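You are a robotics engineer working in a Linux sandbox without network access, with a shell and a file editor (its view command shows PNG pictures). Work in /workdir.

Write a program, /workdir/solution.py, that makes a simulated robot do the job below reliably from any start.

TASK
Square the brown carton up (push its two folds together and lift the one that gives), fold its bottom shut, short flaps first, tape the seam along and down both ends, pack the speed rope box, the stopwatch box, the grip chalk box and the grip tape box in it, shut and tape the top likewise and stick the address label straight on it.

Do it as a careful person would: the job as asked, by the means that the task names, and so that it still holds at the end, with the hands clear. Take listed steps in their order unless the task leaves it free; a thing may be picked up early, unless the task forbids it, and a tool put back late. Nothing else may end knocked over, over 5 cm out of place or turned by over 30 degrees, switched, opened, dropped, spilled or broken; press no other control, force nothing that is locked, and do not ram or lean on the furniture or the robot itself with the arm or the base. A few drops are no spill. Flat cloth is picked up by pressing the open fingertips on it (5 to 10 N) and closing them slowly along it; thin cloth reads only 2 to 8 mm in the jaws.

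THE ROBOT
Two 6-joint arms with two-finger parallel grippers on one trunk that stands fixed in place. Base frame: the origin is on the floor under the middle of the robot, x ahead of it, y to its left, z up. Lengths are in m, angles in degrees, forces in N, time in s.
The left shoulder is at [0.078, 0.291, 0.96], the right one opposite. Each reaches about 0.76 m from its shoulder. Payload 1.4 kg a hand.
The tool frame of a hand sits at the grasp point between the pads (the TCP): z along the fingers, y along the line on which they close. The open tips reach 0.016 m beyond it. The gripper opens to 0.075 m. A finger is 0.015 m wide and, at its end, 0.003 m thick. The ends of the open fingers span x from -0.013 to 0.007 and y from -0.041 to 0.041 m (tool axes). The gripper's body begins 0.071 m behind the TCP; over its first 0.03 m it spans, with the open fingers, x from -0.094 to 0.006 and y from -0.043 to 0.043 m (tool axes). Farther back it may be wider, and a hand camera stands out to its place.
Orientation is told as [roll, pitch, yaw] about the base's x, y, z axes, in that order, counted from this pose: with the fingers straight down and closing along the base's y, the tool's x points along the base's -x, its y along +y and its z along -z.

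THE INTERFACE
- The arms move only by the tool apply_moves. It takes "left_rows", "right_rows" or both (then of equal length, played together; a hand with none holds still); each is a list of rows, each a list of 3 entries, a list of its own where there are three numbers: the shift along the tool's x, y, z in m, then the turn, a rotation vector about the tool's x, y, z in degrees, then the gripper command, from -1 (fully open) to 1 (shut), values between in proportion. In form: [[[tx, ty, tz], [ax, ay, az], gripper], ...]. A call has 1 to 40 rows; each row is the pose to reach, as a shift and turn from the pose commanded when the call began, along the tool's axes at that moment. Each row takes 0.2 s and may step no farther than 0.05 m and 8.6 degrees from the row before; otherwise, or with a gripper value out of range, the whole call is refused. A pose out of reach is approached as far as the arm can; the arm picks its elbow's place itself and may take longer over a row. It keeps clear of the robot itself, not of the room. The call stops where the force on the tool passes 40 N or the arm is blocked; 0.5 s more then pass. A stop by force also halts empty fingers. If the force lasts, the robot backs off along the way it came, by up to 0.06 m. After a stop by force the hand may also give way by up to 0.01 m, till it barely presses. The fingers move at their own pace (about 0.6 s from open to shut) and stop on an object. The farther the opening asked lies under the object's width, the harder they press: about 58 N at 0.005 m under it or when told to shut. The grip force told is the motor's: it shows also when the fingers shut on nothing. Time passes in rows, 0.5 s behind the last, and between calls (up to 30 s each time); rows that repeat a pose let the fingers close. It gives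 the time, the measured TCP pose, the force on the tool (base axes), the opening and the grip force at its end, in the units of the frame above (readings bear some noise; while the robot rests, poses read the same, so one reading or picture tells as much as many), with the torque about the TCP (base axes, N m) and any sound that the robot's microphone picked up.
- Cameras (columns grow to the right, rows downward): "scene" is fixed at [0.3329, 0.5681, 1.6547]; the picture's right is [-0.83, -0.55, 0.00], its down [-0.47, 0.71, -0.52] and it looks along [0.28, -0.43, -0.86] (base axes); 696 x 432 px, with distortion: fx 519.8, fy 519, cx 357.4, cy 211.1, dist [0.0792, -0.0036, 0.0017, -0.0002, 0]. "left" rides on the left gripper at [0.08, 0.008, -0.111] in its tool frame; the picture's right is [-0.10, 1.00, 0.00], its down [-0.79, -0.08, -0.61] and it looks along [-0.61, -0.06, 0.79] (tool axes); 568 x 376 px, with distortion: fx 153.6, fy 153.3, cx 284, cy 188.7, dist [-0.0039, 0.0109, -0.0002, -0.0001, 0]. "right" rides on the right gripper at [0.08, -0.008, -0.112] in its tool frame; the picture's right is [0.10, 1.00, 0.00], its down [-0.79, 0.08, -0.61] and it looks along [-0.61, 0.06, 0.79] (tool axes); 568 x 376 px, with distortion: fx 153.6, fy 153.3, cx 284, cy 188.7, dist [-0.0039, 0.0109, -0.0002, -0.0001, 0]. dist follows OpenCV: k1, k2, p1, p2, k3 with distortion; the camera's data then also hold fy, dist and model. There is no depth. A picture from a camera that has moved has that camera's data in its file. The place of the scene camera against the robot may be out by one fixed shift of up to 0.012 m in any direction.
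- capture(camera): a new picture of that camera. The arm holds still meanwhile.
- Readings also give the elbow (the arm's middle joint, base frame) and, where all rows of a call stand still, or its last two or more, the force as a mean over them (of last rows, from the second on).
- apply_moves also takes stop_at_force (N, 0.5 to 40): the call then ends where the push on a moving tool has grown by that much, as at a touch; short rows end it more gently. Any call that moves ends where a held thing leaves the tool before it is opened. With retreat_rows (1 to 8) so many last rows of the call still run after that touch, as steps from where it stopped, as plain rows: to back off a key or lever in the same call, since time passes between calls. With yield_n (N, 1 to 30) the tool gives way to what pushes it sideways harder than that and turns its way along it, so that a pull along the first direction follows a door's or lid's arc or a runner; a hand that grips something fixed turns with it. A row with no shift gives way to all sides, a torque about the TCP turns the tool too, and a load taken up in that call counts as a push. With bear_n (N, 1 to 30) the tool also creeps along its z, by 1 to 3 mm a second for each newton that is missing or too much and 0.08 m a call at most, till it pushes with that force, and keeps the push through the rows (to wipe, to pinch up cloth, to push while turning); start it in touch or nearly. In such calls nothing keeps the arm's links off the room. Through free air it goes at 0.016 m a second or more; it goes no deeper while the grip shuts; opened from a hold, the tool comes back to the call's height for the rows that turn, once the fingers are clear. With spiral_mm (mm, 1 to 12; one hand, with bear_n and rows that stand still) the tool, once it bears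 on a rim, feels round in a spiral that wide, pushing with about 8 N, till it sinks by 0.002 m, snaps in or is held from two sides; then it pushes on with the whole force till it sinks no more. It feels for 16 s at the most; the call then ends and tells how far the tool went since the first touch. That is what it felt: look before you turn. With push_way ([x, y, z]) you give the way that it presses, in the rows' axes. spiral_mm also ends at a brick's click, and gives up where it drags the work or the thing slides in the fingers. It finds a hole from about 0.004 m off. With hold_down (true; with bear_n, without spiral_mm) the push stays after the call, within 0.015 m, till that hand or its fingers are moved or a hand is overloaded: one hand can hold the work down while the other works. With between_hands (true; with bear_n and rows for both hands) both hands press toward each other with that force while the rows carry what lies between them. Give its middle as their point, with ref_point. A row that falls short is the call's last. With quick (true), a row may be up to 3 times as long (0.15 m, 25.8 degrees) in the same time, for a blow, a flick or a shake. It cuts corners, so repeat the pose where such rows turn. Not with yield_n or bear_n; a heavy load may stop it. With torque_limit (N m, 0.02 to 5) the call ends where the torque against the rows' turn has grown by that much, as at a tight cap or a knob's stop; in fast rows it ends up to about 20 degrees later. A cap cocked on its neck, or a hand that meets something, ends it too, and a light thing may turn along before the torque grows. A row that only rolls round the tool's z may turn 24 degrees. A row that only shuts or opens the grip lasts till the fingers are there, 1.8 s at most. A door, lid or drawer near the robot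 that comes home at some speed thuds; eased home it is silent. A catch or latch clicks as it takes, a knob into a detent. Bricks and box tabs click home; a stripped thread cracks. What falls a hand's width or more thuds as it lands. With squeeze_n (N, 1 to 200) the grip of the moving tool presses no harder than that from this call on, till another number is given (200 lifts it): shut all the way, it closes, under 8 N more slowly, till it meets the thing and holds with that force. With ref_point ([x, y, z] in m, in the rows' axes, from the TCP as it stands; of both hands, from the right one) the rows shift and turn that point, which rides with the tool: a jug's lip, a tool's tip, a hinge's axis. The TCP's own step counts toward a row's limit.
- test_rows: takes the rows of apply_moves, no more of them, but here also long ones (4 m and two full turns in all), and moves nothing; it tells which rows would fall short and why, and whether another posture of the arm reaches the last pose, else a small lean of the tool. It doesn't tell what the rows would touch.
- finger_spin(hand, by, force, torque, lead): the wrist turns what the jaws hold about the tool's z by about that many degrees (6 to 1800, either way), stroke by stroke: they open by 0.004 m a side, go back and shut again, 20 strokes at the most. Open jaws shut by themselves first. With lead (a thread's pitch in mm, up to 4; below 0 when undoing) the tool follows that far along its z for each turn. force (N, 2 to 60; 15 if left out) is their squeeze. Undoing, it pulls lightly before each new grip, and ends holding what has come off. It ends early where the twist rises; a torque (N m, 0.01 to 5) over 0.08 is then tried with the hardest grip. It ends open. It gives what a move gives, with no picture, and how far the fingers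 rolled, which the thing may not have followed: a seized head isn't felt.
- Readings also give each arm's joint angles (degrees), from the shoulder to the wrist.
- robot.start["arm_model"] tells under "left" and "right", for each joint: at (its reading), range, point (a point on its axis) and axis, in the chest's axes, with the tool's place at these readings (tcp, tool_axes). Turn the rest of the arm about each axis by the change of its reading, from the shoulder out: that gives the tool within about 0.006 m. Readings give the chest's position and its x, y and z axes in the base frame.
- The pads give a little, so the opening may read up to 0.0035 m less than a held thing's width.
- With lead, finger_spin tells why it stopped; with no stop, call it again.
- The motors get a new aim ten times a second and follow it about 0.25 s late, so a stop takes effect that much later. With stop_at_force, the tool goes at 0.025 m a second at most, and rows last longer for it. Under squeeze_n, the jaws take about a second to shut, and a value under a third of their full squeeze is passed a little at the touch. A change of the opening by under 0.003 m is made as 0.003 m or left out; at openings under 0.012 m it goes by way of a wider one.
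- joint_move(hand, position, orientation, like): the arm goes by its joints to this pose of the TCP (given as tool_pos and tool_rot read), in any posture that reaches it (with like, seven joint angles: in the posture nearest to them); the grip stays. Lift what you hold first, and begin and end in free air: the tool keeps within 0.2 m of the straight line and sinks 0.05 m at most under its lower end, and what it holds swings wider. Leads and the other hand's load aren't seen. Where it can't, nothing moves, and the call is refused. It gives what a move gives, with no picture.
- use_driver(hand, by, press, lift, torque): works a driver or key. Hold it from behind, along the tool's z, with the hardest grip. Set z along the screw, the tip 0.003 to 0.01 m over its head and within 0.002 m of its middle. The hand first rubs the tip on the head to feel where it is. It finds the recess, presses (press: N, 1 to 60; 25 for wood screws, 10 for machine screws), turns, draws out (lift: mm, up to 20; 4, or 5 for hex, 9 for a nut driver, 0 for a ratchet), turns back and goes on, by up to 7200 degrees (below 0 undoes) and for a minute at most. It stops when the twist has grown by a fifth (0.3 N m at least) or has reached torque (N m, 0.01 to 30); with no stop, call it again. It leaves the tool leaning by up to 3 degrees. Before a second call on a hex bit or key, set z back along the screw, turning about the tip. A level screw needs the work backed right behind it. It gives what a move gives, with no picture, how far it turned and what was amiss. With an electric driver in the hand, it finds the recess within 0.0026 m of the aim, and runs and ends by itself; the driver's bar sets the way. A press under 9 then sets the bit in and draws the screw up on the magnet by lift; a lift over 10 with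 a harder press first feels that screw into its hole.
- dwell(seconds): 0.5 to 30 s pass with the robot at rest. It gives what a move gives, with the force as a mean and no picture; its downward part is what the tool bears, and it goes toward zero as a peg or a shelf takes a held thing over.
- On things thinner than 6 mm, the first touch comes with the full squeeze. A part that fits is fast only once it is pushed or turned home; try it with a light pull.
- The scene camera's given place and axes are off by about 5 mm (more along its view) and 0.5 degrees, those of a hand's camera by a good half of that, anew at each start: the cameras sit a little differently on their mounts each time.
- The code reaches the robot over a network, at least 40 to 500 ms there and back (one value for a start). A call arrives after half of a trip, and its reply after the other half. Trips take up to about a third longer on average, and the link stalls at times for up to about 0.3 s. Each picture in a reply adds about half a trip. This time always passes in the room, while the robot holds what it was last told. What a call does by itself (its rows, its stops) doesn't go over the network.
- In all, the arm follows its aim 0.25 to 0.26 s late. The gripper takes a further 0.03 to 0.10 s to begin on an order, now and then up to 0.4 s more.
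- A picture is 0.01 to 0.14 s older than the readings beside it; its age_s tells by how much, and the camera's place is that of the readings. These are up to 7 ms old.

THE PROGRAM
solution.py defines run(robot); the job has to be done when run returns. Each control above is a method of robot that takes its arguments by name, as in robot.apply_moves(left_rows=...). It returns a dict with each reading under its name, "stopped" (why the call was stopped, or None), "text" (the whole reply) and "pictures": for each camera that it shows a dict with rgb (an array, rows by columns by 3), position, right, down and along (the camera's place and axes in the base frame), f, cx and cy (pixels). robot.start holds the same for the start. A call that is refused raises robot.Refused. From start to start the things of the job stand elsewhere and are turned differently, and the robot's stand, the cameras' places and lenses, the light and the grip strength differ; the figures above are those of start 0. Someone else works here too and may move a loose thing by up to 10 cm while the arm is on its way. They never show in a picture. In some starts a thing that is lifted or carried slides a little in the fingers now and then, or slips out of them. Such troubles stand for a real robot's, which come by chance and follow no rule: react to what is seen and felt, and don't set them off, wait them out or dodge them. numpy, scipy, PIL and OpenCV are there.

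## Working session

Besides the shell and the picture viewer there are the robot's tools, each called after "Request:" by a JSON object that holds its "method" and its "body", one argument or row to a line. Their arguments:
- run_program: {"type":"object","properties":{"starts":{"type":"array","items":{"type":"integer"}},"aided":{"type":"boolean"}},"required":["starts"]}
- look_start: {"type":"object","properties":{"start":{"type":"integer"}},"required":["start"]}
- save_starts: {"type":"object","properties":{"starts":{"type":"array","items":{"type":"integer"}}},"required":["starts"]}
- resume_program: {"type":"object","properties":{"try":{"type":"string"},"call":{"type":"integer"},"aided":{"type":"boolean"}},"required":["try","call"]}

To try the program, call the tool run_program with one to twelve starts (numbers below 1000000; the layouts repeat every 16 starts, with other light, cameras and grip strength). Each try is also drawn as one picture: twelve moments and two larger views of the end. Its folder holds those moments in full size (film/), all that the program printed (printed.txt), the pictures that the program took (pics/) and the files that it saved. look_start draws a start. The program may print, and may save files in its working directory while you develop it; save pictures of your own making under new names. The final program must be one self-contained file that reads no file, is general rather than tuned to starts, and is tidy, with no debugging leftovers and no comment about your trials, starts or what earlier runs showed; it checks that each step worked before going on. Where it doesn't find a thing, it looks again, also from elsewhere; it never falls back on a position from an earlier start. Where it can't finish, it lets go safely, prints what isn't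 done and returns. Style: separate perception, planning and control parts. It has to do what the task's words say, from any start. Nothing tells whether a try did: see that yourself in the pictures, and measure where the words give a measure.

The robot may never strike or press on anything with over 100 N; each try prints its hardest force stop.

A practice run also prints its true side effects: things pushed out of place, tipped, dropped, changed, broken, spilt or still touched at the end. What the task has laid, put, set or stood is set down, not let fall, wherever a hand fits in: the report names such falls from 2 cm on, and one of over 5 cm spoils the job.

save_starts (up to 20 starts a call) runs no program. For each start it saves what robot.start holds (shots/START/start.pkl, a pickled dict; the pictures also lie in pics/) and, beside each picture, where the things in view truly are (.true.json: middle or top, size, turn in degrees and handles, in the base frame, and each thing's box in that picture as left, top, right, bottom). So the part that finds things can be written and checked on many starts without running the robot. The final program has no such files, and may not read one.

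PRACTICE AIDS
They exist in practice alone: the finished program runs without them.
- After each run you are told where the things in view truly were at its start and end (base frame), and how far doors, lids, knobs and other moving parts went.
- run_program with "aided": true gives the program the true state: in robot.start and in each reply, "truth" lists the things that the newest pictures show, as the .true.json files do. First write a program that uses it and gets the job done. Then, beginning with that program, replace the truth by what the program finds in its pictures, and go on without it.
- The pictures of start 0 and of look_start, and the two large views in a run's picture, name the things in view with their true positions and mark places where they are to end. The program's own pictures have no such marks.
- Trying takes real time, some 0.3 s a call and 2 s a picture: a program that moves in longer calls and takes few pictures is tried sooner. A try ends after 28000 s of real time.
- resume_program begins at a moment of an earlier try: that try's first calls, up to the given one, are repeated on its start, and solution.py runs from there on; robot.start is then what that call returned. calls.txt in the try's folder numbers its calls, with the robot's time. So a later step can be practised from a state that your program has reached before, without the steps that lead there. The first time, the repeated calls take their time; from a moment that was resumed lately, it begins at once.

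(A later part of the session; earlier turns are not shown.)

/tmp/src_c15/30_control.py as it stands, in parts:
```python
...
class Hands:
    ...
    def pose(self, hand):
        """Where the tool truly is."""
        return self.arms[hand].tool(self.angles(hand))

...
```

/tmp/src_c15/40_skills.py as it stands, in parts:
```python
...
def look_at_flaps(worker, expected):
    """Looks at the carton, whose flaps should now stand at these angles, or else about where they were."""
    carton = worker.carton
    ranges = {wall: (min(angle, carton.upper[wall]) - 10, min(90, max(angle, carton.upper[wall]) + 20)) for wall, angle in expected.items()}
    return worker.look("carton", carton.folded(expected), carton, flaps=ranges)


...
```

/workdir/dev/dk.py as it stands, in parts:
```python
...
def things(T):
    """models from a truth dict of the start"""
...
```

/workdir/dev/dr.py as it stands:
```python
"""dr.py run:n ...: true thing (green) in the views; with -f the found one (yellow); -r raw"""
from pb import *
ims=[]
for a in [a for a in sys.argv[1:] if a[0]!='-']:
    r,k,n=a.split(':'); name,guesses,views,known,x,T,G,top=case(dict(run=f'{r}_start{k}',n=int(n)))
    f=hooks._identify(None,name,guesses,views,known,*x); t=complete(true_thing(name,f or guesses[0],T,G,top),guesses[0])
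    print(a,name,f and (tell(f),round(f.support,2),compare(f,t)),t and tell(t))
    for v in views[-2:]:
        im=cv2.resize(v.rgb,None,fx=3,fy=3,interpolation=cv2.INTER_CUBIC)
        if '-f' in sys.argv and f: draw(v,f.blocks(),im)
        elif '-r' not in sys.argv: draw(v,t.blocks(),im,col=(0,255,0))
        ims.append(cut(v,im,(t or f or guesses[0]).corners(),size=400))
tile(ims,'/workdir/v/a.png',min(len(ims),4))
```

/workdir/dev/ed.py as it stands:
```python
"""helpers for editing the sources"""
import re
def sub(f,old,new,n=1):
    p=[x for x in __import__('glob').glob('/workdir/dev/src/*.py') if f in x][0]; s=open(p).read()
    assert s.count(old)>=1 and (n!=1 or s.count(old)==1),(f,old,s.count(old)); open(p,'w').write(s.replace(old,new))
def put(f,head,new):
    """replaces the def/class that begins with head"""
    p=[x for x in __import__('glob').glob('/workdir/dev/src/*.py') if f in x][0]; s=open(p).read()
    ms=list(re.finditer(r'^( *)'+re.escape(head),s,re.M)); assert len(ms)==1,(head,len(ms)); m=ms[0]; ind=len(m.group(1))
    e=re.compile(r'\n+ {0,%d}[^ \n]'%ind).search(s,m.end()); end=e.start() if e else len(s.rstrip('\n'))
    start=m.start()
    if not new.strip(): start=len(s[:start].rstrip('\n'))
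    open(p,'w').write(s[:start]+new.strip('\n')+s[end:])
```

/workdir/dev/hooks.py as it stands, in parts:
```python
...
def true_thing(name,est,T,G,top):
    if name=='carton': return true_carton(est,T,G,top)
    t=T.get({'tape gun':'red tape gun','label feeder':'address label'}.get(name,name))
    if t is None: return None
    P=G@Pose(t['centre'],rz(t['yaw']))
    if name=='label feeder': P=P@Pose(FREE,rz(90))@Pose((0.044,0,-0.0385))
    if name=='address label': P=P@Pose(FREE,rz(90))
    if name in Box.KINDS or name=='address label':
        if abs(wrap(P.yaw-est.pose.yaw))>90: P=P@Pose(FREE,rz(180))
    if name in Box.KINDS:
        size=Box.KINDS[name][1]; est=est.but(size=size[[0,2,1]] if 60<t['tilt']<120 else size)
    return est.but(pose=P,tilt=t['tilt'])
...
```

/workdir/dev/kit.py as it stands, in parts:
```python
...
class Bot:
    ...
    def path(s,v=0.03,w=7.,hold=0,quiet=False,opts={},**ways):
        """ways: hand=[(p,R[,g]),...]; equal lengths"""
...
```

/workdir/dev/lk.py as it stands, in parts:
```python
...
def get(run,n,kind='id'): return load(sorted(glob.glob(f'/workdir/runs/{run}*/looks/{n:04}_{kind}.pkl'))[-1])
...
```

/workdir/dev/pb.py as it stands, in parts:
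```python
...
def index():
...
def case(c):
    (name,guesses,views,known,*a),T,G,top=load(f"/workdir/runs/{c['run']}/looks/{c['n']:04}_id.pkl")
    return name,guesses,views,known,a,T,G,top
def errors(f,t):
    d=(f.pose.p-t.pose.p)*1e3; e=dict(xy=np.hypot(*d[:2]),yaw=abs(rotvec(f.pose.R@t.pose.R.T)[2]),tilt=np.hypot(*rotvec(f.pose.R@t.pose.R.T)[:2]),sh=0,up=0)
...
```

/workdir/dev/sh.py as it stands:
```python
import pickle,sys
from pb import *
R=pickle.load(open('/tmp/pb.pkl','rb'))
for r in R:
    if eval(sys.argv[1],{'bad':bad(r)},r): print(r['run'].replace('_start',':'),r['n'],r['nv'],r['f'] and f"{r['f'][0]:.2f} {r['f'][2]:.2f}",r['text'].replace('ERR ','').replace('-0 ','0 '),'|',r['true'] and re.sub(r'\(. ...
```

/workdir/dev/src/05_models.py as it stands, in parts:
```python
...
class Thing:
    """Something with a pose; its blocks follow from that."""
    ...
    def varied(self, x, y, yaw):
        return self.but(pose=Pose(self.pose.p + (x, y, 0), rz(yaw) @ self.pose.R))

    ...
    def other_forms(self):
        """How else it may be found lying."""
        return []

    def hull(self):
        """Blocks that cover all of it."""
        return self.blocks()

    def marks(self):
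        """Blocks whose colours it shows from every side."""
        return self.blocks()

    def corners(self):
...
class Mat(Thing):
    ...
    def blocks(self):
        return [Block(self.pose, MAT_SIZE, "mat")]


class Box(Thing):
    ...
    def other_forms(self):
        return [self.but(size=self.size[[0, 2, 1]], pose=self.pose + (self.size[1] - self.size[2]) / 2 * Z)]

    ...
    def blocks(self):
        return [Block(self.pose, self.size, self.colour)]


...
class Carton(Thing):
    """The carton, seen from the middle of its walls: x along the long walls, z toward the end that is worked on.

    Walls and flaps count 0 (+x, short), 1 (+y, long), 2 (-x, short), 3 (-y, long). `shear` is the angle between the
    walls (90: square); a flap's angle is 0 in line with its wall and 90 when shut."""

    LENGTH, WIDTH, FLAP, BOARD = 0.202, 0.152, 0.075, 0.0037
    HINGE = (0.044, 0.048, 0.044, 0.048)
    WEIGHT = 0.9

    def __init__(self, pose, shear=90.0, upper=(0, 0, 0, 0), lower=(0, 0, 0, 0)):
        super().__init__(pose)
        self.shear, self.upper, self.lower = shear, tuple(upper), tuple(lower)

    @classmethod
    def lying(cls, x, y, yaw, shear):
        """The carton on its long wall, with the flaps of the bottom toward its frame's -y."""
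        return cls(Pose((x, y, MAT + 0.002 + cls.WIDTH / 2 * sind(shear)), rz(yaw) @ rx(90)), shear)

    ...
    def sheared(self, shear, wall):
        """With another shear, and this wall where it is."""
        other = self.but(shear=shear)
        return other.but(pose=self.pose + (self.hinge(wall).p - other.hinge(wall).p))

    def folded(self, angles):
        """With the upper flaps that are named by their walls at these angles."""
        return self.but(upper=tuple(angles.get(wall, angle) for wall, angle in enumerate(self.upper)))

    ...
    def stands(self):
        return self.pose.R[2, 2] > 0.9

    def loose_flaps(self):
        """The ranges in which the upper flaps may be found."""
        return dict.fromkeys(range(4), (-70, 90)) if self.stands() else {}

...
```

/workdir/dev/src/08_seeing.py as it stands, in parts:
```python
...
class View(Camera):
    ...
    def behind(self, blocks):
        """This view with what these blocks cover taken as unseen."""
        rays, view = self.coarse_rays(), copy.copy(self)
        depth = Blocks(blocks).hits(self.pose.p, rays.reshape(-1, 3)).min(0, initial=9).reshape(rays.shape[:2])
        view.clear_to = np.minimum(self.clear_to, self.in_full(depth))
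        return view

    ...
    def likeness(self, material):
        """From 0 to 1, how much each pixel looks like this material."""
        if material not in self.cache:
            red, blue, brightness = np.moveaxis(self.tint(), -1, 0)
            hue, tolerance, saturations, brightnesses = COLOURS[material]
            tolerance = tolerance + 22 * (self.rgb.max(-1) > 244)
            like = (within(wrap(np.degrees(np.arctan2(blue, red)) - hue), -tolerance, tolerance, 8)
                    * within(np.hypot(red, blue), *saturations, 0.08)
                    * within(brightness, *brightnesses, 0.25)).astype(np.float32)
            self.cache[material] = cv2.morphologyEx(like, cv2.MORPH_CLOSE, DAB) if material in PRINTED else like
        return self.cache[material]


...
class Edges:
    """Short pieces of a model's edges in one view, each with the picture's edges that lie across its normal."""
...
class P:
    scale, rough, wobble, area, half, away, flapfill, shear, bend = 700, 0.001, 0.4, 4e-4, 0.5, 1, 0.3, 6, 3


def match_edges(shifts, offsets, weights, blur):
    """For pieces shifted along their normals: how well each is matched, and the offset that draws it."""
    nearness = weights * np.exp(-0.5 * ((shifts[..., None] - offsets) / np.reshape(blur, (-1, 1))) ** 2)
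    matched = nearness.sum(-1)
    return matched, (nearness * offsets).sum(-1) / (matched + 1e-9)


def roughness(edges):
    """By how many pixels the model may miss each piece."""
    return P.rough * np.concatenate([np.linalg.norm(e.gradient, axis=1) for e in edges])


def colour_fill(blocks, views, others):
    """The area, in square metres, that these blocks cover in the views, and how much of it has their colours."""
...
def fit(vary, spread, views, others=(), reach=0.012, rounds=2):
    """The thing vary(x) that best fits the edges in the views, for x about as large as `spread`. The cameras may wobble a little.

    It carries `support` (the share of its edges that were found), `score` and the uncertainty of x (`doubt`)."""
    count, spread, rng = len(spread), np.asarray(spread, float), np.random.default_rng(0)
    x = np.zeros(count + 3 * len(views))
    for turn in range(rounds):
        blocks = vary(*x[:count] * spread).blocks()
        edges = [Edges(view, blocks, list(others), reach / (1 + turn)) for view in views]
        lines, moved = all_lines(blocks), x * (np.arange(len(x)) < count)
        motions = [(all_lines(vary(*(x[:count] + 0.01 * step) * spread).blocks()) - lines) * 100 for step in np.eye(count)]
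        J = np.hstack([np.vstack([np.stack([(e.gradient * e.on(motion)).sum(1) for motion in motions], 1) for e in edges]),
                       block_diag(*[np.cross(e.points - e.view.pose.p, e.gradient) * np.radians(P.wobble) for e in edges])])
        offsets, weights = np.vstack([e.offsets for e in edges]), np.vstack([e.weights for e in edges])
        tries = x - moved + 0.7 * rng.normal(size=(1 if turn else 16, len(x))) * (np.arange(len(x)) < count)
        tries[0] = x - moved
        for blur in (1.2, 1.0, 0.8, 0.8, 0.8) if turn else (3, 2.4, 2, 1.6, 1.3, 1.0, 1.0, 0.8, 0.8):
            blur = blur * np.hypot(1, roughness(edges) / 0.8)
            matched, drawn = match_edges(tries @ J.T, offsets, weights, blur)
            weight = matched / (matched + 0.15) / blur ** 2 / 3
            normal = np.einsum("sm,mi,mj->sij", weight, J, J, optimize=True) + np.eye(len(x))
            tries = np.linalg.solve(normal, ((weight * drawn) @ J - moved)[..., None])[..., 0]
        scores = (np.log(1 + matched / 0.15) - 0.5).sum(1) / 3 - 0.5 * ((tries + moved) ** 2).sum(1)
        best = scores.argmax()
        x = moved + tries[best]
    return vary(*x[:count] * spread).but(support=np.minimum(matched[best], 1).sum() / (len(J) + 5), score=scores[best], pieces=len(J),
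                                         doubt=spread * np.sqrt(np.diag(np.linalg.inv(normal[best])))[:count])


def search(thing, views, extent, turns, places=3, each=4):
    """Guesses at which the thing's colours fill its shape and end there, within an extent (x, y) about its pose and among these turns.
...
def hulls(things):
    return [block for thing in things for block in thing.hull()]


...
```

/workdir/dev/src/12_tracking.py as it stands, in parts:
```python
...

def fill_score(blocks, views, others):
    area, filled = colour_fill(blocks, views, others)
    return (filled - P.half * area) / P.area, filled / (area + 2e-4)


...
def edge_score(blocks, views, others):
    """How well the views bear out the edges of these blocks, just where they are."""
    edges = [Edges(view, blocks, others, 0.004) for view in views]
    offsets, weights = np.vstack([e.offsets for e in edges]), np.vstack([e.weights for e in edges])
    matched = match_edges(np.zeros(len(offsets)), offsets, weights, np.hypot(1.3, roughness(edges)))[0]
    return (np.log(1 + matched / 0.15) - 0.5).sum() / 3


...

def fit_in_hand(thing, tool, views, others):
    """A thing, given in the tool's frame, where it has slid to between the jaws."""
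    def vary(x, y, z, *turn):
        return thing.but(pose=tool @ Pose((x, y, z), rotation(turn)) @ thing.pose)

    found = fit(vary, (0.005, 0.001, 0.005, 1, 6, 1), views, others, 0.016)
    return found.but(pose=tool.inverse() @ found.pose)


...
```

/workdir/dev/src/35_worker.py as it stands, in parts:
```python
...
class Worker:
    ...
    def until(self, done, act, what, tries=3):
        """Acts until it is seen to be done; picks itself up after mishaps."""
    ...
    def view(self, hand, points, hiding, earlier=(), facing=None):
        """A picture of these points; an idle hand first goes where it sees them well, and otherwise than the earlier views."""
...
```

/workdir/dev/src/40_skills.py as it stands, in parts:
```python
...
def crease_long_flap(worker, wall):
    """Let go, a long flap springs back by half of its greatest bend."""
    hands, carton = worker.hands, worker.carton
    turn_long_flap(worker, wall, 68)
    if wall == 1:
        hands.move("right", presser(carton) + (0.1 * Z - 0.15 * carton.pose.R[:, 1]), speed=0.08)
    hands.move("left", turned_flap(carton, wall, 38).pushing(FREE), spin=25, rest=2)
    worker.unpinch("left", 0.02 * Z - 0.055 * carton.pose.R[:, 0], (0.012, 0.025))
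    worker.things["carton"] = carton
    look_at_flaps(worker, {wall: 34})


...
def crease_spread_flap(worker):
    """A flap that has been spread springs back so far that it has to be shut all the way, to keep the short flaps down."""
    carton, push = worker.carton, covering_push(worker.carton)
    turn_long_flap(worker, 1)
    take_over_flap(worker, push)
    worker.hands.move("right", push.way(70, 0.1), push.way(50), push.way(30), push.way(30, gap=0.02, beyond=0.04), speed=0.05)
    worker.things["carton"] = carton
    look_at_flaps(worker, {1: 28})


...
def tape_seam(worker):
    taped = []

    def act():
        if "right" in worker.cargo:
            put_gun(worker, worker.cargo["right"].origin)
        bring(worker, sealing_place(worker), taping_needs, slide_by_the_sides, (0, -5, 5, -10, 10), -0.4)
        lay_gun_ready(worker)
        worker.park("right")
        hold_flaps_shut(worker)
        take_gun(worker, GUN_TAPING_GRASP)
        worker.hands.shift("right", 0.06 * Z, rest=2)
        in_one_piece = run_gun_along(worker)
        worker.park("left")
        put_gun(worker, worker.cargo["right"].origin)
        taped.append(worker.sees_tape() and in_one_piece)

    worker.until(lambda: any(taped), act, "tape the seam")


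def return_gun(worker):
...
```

View /workdir/v/a.png

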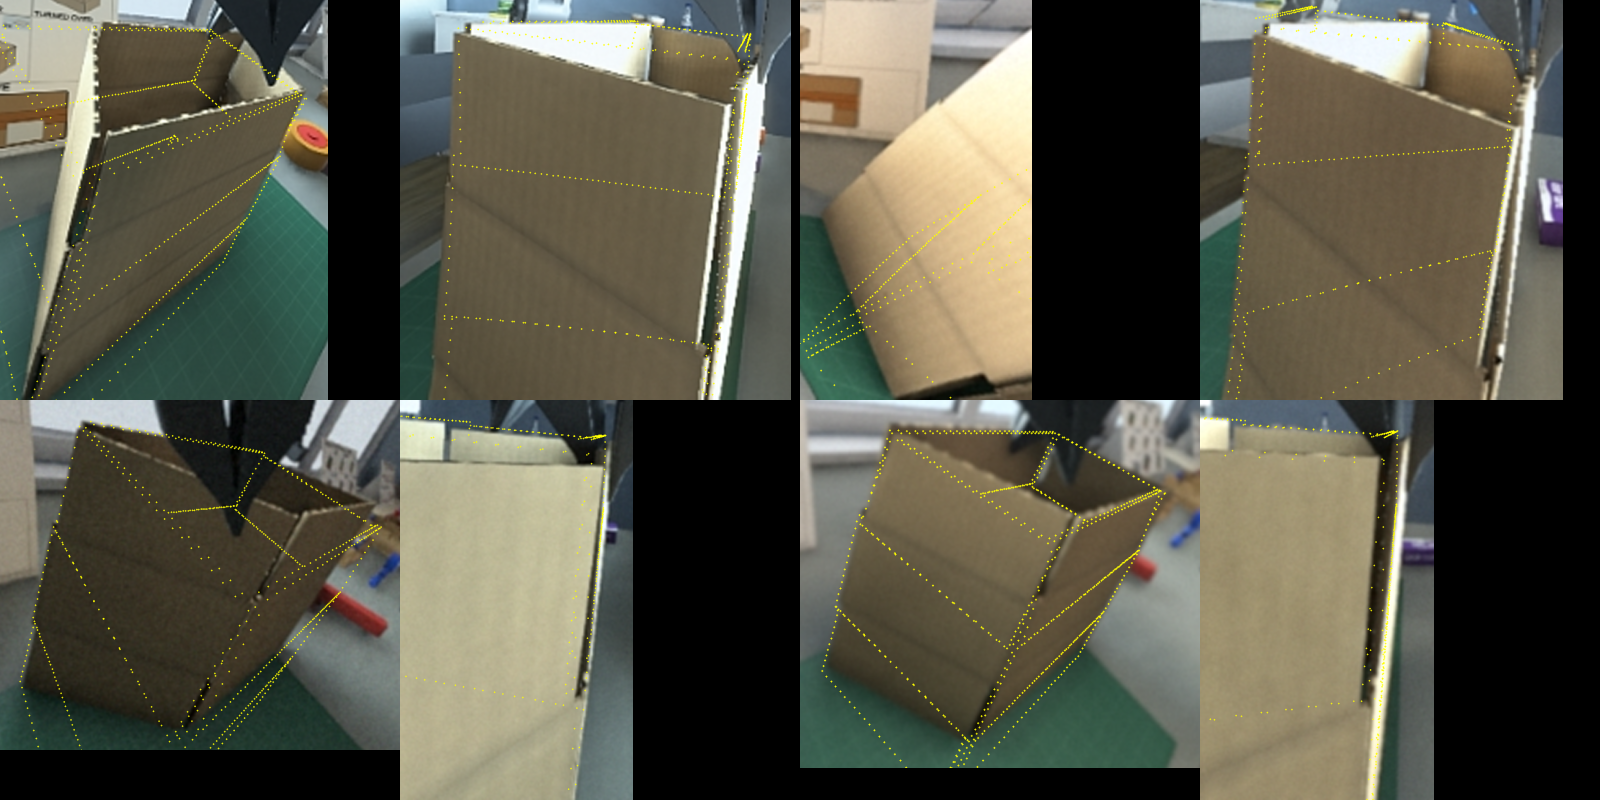

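```bash
cd /workdir/dev; export OMP_NUM_THREADS=1 OPENBLAS_NUM_THREADS=1; python sh.py "bad and skill in ('recover',)"; python dr.py 103:11:674 101:1:668 103:12:430 103:11:514 103:11:700 -f | cut -c1-200
```

```text
101:0 664 2 0.41 0.82 27,-16,0 y-0.4 t0 sh0 up[0 -6 -150 -0] | y-29 sh90 up[90 90 90 90]
101:1 434 2 0.44 0.66 -1,-3,0 y0.1 t0 sh0 up[-1 0 64 -4] | y0 sh90 up[0 -63 0 -62]
102:2 506 2 0.49 0.62 1,2,0 y-0.0 t0 sh0 up[-1 -1 36 2] | y2 sh90 up[1 -68 0 -67]
102:2 696 2 0.48 0.78 -1,-1,0 y0.7 t0 sh0 up[-2 0 83 0] | y7 sh90 up[1 -67 0 -67]
102:4 336 2 0.43 0.67 -1,-0,0 y0.2 t0 sh1 up[-2 -1 -107 -2] | y-29 sh89 up[87 48 87 47]
102:6 90 2 0.30 0.56 -47,-7,2 y6.3 t0 sh1 up[5 -6 0 -1] | y-95 zz0.0 sh59 up[0 0 0 1]
102:6 446 2 0.35 0.54 1,2,0 y-0.3 t0 sh0 up[1 -1 46 24] | y3 sh90 up[1 -63 0 -64]
102:6 648 2 0.28 0.52 1,0,0 y0.5 t0 sh-1 up[0 2 -3 139] | y-35 sh90 up[85 33 85 -63]
102:7 748 2 0.36 0.71 -1,-1,0 y0.1 t1 sh0 up[-9 -16 -112 -15] | y-15 sh90 up[90 90 90 90]
102:9 478 2 0.41 0.59 1,1,0 y0.0 t0 sh1 up[0 0 45 27] | y2 sh90 up[0 -69 0 -67]
102:9 488 2 0.46 0.62 -2,-2,0 y-0.1 t0 sh0 up[-1 -1 30 -0] | y2 sh90 up[0 -69 0 -67]
102:9 674 2 0.30 0.56 0,2,0 y0.1 t0 sh0 up[2 1 -8 142] | y-34 sh90 up[84 29 85 -67]
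102:9 700 2 0.30 0.52 -0,3,0 y0.4 t0 sh0 up[1 2 -19 100] | y-34 sh90 up[84 29 85 -67]
103:11 94 2 0.17 0.87 -7,-19,-29 y0.1 t0 sh-26 up[0 -5 3 -1] | y-72 zz-0.0 sh44 up[0 0 0 0]
103:11 832 2 0.32 0.78 -2,1,0 y0.2 t0 sh0 up[1 0 -1 34] | y-30 sh90 up[84 28 84 7]
103:11 1016 2 None NF | y-75
103:11 1040 2 0.46 0.59 -2,0,0 y-0.2 t0 sh0 up[0 -1 -70 -109] | y-30 sh90 up[90 90 90 90]
103:14 796 2 0.47 0.98 -1,-1,0 y0.1 t0 sh0 up[-59 -1 -69 37] | y-11 sh90 up[83 26 84 8]
103:4 296 2 0.30 0.29 -1,2,0 y0.0 t0 sh0 up[3 32 -117 37] | y-25 sh90 up[87 53 87 53]
103:4 326 2 0.38 0.60 -2,1,0 y0.2 t0 sh0 up[-12 1 -38 -2] | y-25 sh90 up[87 53 87 53]
103:4 722 2 0.42 0.78 1,-1,0 y0.6 t0 sh0 up[-5 -1 -72 -2] | y-13 sh90 up[84 30 85 7]
103:11:674 carton ('(0.420,-0.176,0.772) y0 zz1.0 sh92 up[-1 -67 -3 67]', np.float64(0.41), 'ERR 0,1,-0 y-0.7 t0 sh1 up[0 -1 -2 133]') (0.420,-0.177,0.772) y1 zz1.0 sh90 up[-1 -66 -1 -66]
101:1:668 carton ('(0.521,-0.080,0.772) y-36 zz1.0 sh90 up[88 91 89 50]', np.float64(0.48), 'ERR -2,1,-0 y0.1 t0 sh0 up[-2 0 -1 -41]') (0.523,-0.081,0.772) y-36 zz1.0 sh90 up[90 90 90 90]
103:12:430 grip tape box ('(0.607,-0.263,0.737) y44', np.float64(0.14), 'ERR 6,-3,-1 y-0.1 t0 TILT 2') (0.601,-0.260,0.738) y44
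103:11:514 grip chalk box ('(0.706,0.209,0.738) y111', np.float64(0.37), 'ERR -4,12,0 y2.3 t0') (0.710,0.197,0.738) y109
103:11:700 stopwatch box ('(0.572,0.172,0.734) y90', np.float64(0.36), 'ERR 19,-0,-1 y2.0 t0 TILT 1') (0.553,0.173,0.735) y88
```

View /workdir/v/a.png

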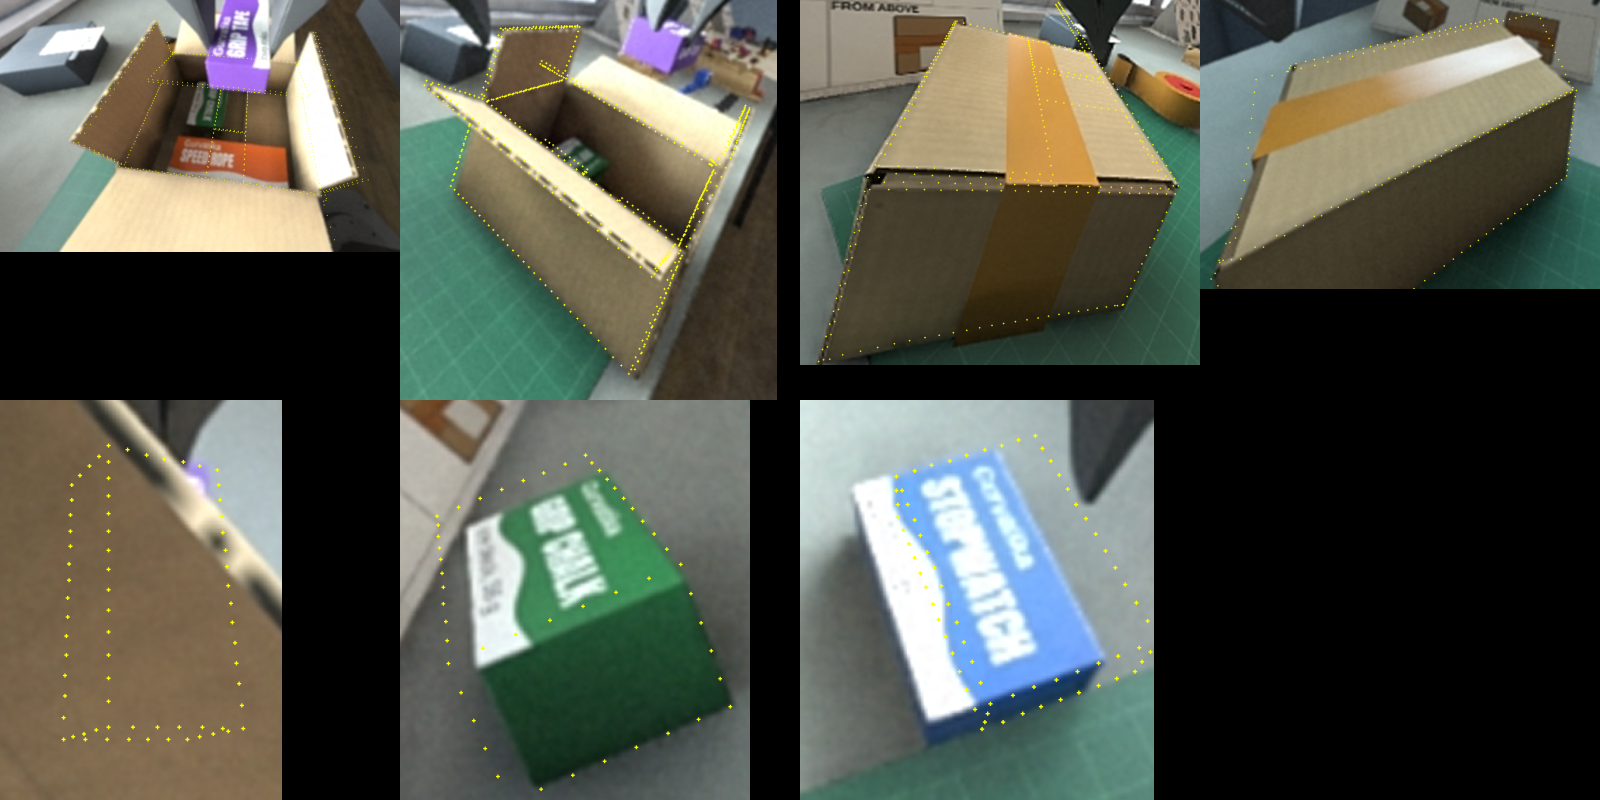

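```bash
cd /workdir/dev; export OMP_NUM_THREADS=1 OPENBLAS_NUM_THREADS=1; cat > /tmp/e.py <<'EOF'
import sys; sys.path.insert(0,'/workdir/dev')
from ed import *
s=open('src/12_tracking.py').read()
a=s.index('def fill_score'); b=s.index('def fit_in_hand')
s=s[:a]+'''def with_colours(thing, views, others):
    """The thing with its score raised by how well its colours fill it."""
    area, filled = colour_fill(thing.blocks(), views, others)
    return thing.but(score=thing.score + (filled - P.half * area) / P.area, filled=filled / (area + 2e-4))


def as_it_stands(thing, views, others):
    """The thing with a score for how well the views bear it out, just where it is."""
    edges = [Edges(view, thing.blocks(), others, 0.004) for view in views]
    offsets, weights = np.vstack([e.offsets for e in edges]), np.vstack([e.weights for e in edges])
    matched = match_edges(np.zeros(len(offsets)), offsets, weights, np.hypot(1.5, 2 * roughness(edges)))[0]
    return with_colours(thing.but(score=edge_score(matched)), views, others)


def refit(thing, views, others, rounds=2):
    """The thing where the views show it, close to where it is taken to be."""
    return with_colours(fit(thing.varied, thing.freedoms(), views, others, 0.016, rounds), views, others)


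def doubted(thing, doubt):
    return thing.but(score=thing.score - doubt)


def seek_flaps(carton, views, others, flaps):
    """The carton with these upper flaps, each within its range, at the angles that suit the views best."""
    for wall, (low, high) in flaps.items():
        angles = [carton.upper[wall], *np.linspace(low, high, 2 + int((high - low) / 8))]
        carton = max((doubted(as_it_stands(carton.folded({wall: angle}), views, others), min(abs(angle - angles[0]) / P.flap1, P.flap2))
                      for angle in angles), key=by_score)
    return carton


def recognise(guesses, views, known, extent, turns, flaps):
    """The best fit at one of the guesses or within an extent about the first; None if the views do not bear it out."""
    others = hulls(known)
    masked = [view.behind(others) for view in views]
    fits = [refit(guess, views, others, 1) for guess in guesses]
    fits += [doubted(refit(form, views, others, 1), P.away) for form in max(fits, key=by_score).other_shapes()]
    for k, form in enumerate([guesses[0]] + guesses[0].other_forms()):
        for place in search(form, masked, (extent, extent), np.arange(-turns, turns + 1, 6), places=2, each=2):
            fits += [doubted(refit(guess, views, others, 1), P.away + 2 * k) for guess in place]
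    best = max((refit(found, views, others) for found in sorted(fits, key=by_score)[-3:]), key=by_score)
    best = refit(seek_flaps(best, views, others, flaps), views, others)
    return best if best.support > 0.1 else None


'''+s[b:]
open('src/12_tracking.py','w').write(s)
sub('08_','def roughness','''def edge_score(matched):
    return (np.log(1 + matched / 0.15) - 0.5).sum(-1) / 3


def roughness''')
sub('08_','(np.log(1 + matched / 0.15) - 0.5).sum(1) / 3 - 0.5','edge_score(matched) - 0.5')
sub('08_','''scale, rough, wobble, area, half, away, flapfill, shear, bend = 700, 0.001, 0.4, 4e-4, 0.5, 1, 0.3, 6, 3''','''scale, rough, wobble, area, half, away, flap1, flap2, shear, bend, band = 700, 0.001, 0.4, 4e-4, 0.5, 1, 12, 3, 6, 2, 0.5''')
sub('08_','''            self.cache[material] = cv2.morphologyEx(like, cv2.MORPH_CLOSE, DAB) if material in PRINTED else like
''','''            if material in PRINTED:  # with white lettering, and a white band along one side
                band = P.band * self.likeness("white") * cv2.dilate(cv2.blur(like, (5, 5)), np.ones((41, 41), np.uint8))
                like = np.maximum(cv2.morphologyEx(like, cv2.MORPH_CLOSE, DAB), band)
            self.cache[material] = like
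''')
sub('05_','''        """How else it may be found lying."""
        return []
''','''        """How else it may be found lying."""
        return []

    def other_shapes(self):
        """How it may have been deformed where it stands."""
        return []

    def freedoms(self):
        """By about how much each argument of `varied` may be off."""
        return 0.008, 0.008, 5
''')
sub('05_','''    def loose_flaps(self):''','''    def varied(self, x, y, yaw, shear=0, *bends):
        bent = self.folded({wall: self.upper[wall] + bend for wall, bend in enumerate(bends)})
        return Thing.varied(bent.sheared(self.shear + shear, 3) if shear else bent, x, y, yaw)

    def limp(self):
        """Whether it is an open tube, which may shear."""
        return self.shear > 15 and max(self.lower + self.upper[1::2]) < 20 and min(self.upper[::2]) < 60

    def freedoms(self):
        return (0.008, 0.008, 5, P.shear if self.limp() else 1.5) + (0.1 if self.taped else P.bend,) * 4

    def other_shapes(self):
        changes = (-40, -30, -20, -10, 10, 20, 30, 40) if self.limp() else ()
        return [self.sheared(np.clip(self.shear + change, 4, 140), wall) for change in changes for wall in (3, 1)[:1 + self.stands()]]

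    def loose_flaps(self):''')
sub('05_','if self.stands() else {}','if self.stands() and not self.taped else {}')
sub('05_','''    WEIGHT = 0.9
''','''    WEIGHT = 0.9
    taped = False
''')
sub('05_','return self.pose.R[2, 2] > 0.9','return bool(self.pose.R[2, 2] > 0.9)')
sub('40_','''    worker.until(lambda: any(taped), act, "tape the seam")
''','''    worker.until(lambda: any(taped), act, "tape the seam")
    worker.things["carton"] = worker.carton.folded(SHUT_FLAPS).but(taped=True)
''')
sub('40_','look_at_flaps(worker, {wall: 34})','look_at_flaps(worker, {wall: 34, 0: 86, 2: 86})')
sub('40_','look_at_flaps(worker, {1: 28})','look_at_flaps(worker, {1: 28, 0: 84, 2: 84})')
EOF
python /tmp/e.py
python - <<'EOF'
s=open('pb.py').read()
s=s.replace("    return name,guesses,views,known,a,T,G,top\n","""    if name=='carton':
        if c.get('skill') in('crease_long_flap','crease_spread_flap'): guesses[0]=guesses[0].folded({0:85,2:85}); a[2].update({0:(60,90),2:(60,90)})
    return name,guesses,views,known,a,T,G,top
""")
open('pb.py','w').write(s)
EOF
time python pb.py "skill in ('recover','crease_short_flap','stand_on_its_head','overbend_folds','take_by_the_folds','let_tube_relax','drag_box','crease_spread_flap') or skill=='ferry' and run>'103'"; python sh.py "bad" | cut -c1-150
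```

```text
addres  recover 2 NF 2 bad 0 xy - yaw - sup .00 .00 fill .00 .00
box  drag_box 19 NF 1 bad 2 xy 3/13/35 yaw 0/1/1 sup .36 .66 fill .44 .86
box  ferry 77 NF 0 bad 3 xy 1/3/32 yaw 0/1/4 sup .34 .63 fill .47 .77
box  recover 1 NF 0 bad 0 xy 6/6/6 yaw 0/0/0 sup .50 .50 fill .59 .59
carton  crease_short_flap 55 NF 0 bad 16 xy 2/5/75 yaw 0/1/2 sh 0/2/7 up 4/17/80 sup .23 .48 fill .64 .83
carton  overbend_folds 17 NF 0 bad 1 xy 3/4/12 yaw 0/0/1 sh 0/3/5 up 1/2/4 sup .41 .65 fill .85 .97
carton  recover 17 NF 0 bad 2 xy 3/15/129 yaw 0/2/3 sh 1/1/1 up 2/7/47 sup .28 .66 fill .43 .98
carton  stand_on_its_head 17 NF 0 bad 3 xy 2/9/139 yaw 1/2/2 sh 1/3/54 up 2/4/5 sup .12 .52 fill .56 .84
carton  take_by_the_folds 42 NF 0 bad 2 xy 3/5/15 yaw 0/0/1 sh 0/1/13 up 2/2/3 sup .34 .64 fill .96 .98
carton T crease_spread_flap 10 NF 0 bad 0 xy 3/3/4 yaw 0/0/0 sh 0/0/1 up 4/6/11 sup .22 .45 fill .38 .62
carton T recover 80 NF 0 bad 26 xy 2/3/82 yaw 0/0/93 sh 0/1/1 up 4/68/157 sup .18 .50 fill .41 .74
time 1.56
101:1 169 2 0.47 0.73 -0,-1,0 y0.0 t0 sh0 up[19 -1 -1 -0] | y-89 sh87 up[72 -1 75 -0]
101:1 434 2 0.51 0.67 -1,-3,0 y-0.0 t0 sh0 up[-1 0 -16 -3] | y0 sh90 up[0 -63 0 -62]
102:10 123 2 0.42 0.71 -5,6,0 y0.7 t0 sh-1 up[-1 -1 -1 1] | y-90 sh87 up[0 1 74 -2]
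102:10 150 2 0.35 0.64 -0,-1,0 y0.2 t0 sh1 up[16 0 -1 -0] | y-89 sh87 up[73 0 74 -0]
102:2 135 2 0.48 0.88 2,-3,0 y0.5 t0 sh0 up[-1 -2 17 -2] | y-90 sh87 up[0 2 74 -0]
102:2 154 2 0.47 0.87 1,-4,0 y0.3 t0 sh0 up[14 -2 -1 -0] | y-90 sh87 up[72 0 74 -0]
102:2 506 2 0.47 0.62 1,2,0 y-0.2 t0 sh1 up[0 0 31 1] | y2 sh90 up[1 -68 0 -67]
102:2 685 2 0.51 0.84 0,-1,0 y0.3 t0 sh0 up[-2 0 -16 -4] | y7 sh90 up[1 -67 0 -67]
102:2 723 2 0.51 0.83 0,-1,0 y0.3 t0 sh0 up[-2 0 -16 -4] | y7 sh90 up[1 -67 0 -67]
102:2 762 2 0.47 0.83 0,-2,0 y0.3 t0 sh0 up[-17 0 -18 -3] | y7 sh90 up[1 -67 0 -67]
102:4 274 2 0.48 0.79 -1,-2,1 y0.1 t1 sh0 up[18 0 0 -1] | y-89 sh88 up[72 0 72 0]
102:4 592 2 0.32 0.67 1,0,0 y0.1 t0 sh0 up[-1 107 40 1] | y0 sh91 up[0 -62 -1 -62]
102:4 696 2 0.50 0.73 -2,-3,0 y-0.1 t0 sh0 up[-8 -1 21 7] | y1 sh91 up[0 -62 -1 -62]
102:4 749 2 0.51 0.73 -2,-3,0 y-0.1 t0 sh0 up[-1 -1 21 7] | y1 sh91 up[0 -62 -1 -62]
102:6 90 2 0.31 0.59 -29,-1,0 y2.9 t0 sh-1 up[3 -1 -1 -1] | y-95 zz0.0 sh59 up[0 0 0 1]
102:6 94 2 0.34 0.97 -6,-4,-25 y-0.2 t0 sh11 up[1 2 0 1] | y-95 zz0.0 sh59 up[0 0 0 1]
102:6 111 2 0.44 0.93 4,11,-31 y-0.0 t0 sh5 up[4 3 -1 -1] | y-95 zz0.0 sh86 up[0 0 0 1]
102:6 122 2 0.36 0.84 -9,5,-1 y2.3 t1 sh-3 up[-2 -3 0 5] | y-91 sh71 up[0 3 0 1]
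102:6 446 2 0.31 0.67 2,0,0 y0.2 t0 sh0 up[0 123 44 0] | y3 sh90 up[1 -63 0 -64]
102:6 657 2 0.28 0.46 -1,-1,0 y0.3 t0 sh0 up[0 -1 -64 -1] | y-35 sh90 up[85 33 85 -63]
102:7 159 2 0.55 0.91 -4,5,0 y1.8 t0 sh-1 up[-1 0 -31 2] | y-90 sh87 up[0 1 70 0]
102:7 633 2 0.37 0.76 -2,-2,0 y-0.1 t0 sh-1 up[-72 2 27 -0] | y-30 sh90 up[76 -69 62 -66]
102:7 748 2 0.43 0.71 -1,-1,0 y-0.1 t1 sh1 up[-8 -16 -15 0] | y-15 sh90 up[90 90 90 90]
102:9 478 2 0.33 0.74 2,-2,0 y0.3 t0 sh1 up[-1 99 45 1] | y2 sh90 up[0 -69 0 -67]
102:9 488 2 0.47 0.62 -2,-2,0 y-0.1 t0 sh0 up[-1 -1 30 -1] | y2 sh90 up[0 -69 0 -67]
102:9 674 2 0.32 0.57 0,1,0 y0.2 t0 sh0 up[2 1 -9 157] | y-34 sh90 up[84 29 85 -67]
102:9 687 2 0.32 0.56 0,1,0 y0.4 t0 sh0 up[1 1 -9 157] | y-34 sh90 up[84 29 85 -67]
102:9 700 2 0.33 0.56 -0,1,0 y0.1 t0 sh0 up[2 1 -9 157] | y-34 sh90 up[84 29 85 -67]
103:11 98 2 0.46 0.99 4,-14,-10 y0.5 t0 sh13 up[1 1 -2 0] | y-72 zz-0.0 sh44 up[0 0 0 0]
103:11 146 2 0.47 0.88 -6,5,-1 y1.0 t0 sh-1 up[-6 -3 4 4] | y-91 sh89 up[0 2 2 1]
103:11 172 2 0.46 0.88 -4,6,0 y2.0 t0 sh-2 up[-6 0 -3 2] | y-90 sh88 up[0 2 78 1]
103:11 514 1 0.39 0.62 -6,16,0 y0.5 t0 | y109
103:11 531 2 0.46 0.65 -1,4,0 y-0.0 t0 sh0 up[-2 0 30 2] | y1 sh90 up[-1 -66 -1 -66]
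103:11 627 2 0.44 0.78 -3,0,0 y0.2 t0 sh-1 up[-2 -1 -23 nan] | y1 sh90 up[-1 -66 -1 nan]
103:11 817 2 0.35 0.76 -1,0,0 y0.0 t0 sh0 up[-1 0 -63 13] | y-8 sh90 up[84 28 84 7]
103:11 832 2 0.33 0.78 -2,1,0 y0.4 t0 sh0 up[1 0 -2 36] | y-30 sh90 up[84 28 84 7]
103:11 1016 2 None NF | y-75
103:11 1029 2 0.41 0.62 -1,1,0 y0.7 t0 sh0 up[0 -1 -15 -0] | y-30 sh90 up[90 90 90 90]
103:12 124 2 0.43 0.85 -3,8,0 y1.9 t0 sh-2 up[-2 2 1 1] | y-90 sh82 up[0 2 0 0]
103:12 148 2 0.40 0.82 1,1,0 y-0.2 t0 sh1 up[-2 0 20 -1] | y-90 sh87 up[0 2 71 -2]
103:12 156 2 0.23 0.82 1,-75,0 y-1.0 t0 sh4 up[0 0 -5 -1] | y-90 sh87 up[0 -1 71 -1]
103:12 395 1 0.59 0.72 11,-1,0 y0.2 t0 | y-180
103:12 430 1 None NF | y44
103:12 497 2 0.18 0.57 -78,-26,0 y-92.6 t0 sh1 up[33 72 0 64] | y92 sh90 up[33 -65 -1 -65]
103:13 232 2 0.61 0.92 1,2,0 y1.0 t1 sh-1 up[-5 0 17 4] | y-90 sh131 up[0 2 0 0]
103:14 175 2 0.43 0.92 1,3,0 y-0.0 t0 sh1 up[-4 -1 80 -0] | y-91 sh106 up[0 2 2 0]
103:14 597 1 0.80 0.96 -32,11,-6 y1.0 t0 TILT 90 WRONGFORM | y70
103:14 599 1 0.80 0.94 -33,13,-6 y0.9 t0 TILT 90 WRONGFORM | y70
103:14 796 2 0.46 0.98 -1,-1,0 y0.1 t0 sh0 up[1 0 -64 67] | y-11 sh90 up[83 26 84 8]
103:15 170 2 0.50 0.86 1,-3,0 y0.3 t0 sh0 up[18 -2 0 -0] | y-89 sh87 up[72 -1 73 -0]
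103:15 633 2 0.54 0.93 1,-1,0 y0.0 t0 sh0 up[1 -1 -53 -2] | y-12 sh90 up[84 27 84 7]
103:15 771 2 0.45 0.73 -2,-1,0 y0.3 t0 sh0 up[0 0 -8 -15] | y-13 sh90 up[90 90 90 90]
103:15 773 2 None NF | y-13
103:4 202 2 0.48 0.79 -1,-2,1 y0.3 t1 sh0 up[17 -1 0 -2] | y-90 sh88 up[73 -1 72 0]
103:4 296 2 0.28 0.43 117,-55,0 y-3.2 t0 sh0 up[3 -47 -5 37] | y-25 sh90 up[87 53 87 53]
103:4 519 1 0.34 0.47 31,5,0 y3.6 t0 | y7
103:9 202 2 0.12 0.86 -56,127,-44 y-0.3 t91 sh54 up[2 -3 0 -0] | y-90 sh67 up[-1 5 0 0]
103:9 227 2 0.42 0.86 -1,5,1 y1.7 t1 sh7 up[-5 -2 11 3] | y-93 sh102 up[-1 5 0 0]
real	4m28.773s
user	8m39.457s
sys	0m9.457s
```

```bash
cd /workdir/dev; export OMP_NUM_THREADS=1 OPENBLAS_NUM_THREADS=1; python dr.py 102:2:135 103:14:175 103:12:156 102:6:446 -f | cut -c1-200
```

```text
102:2:135 carton ('(0.452,-0.068,0.846) y-89 zz1.0 sh87 up[-1 -0 91 -2]', np.float64(0.48), 'ERR 2,-3,0 y0.5 t0 sh-0 up[-1 -2 17 -2]') (0.450,-0.065,0.846) y-90 zz1.0 sh87 up[-0 2 74 -0]
103:14:175 carton ('(0.465,-0.094,0.846) y-91 zz1.0 sh107 up[-4 1 82 -0]', np.float64(0.43), 'ERR 1,3,0 y-0.0 t0 sh1 up[-4 -1 80 -0]') (0.464,-0.096,0.846) y-91 zz1.0 sh106 up[-0 2 2 0]
103:12:156 carton ('(0.455,-0.170,0.846) y-91 zz1.0 sh91 up[0 -1 65 -2]', np.float64(0.23), 'ERR 1,-75,0 y-1.0 t0 sh4 up[0 -0 -5 -1]') (0.454,-0.095,0.846) y-90 zz1.0 sh87 up[-0 -1 71 -1]
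102:6:446 carton ('(0.423,-0.161,0.772) y3 zz1.0 sh91 up[1 60 44 -63]', np.float64(0.31), 'ERR 2,0,-0 y0.2 t0 sh0 up[0 123 44 0]') (0.422,-0.161,0.772) y3 zz1.0 sh90 up[1 -63 -0 -64]
```

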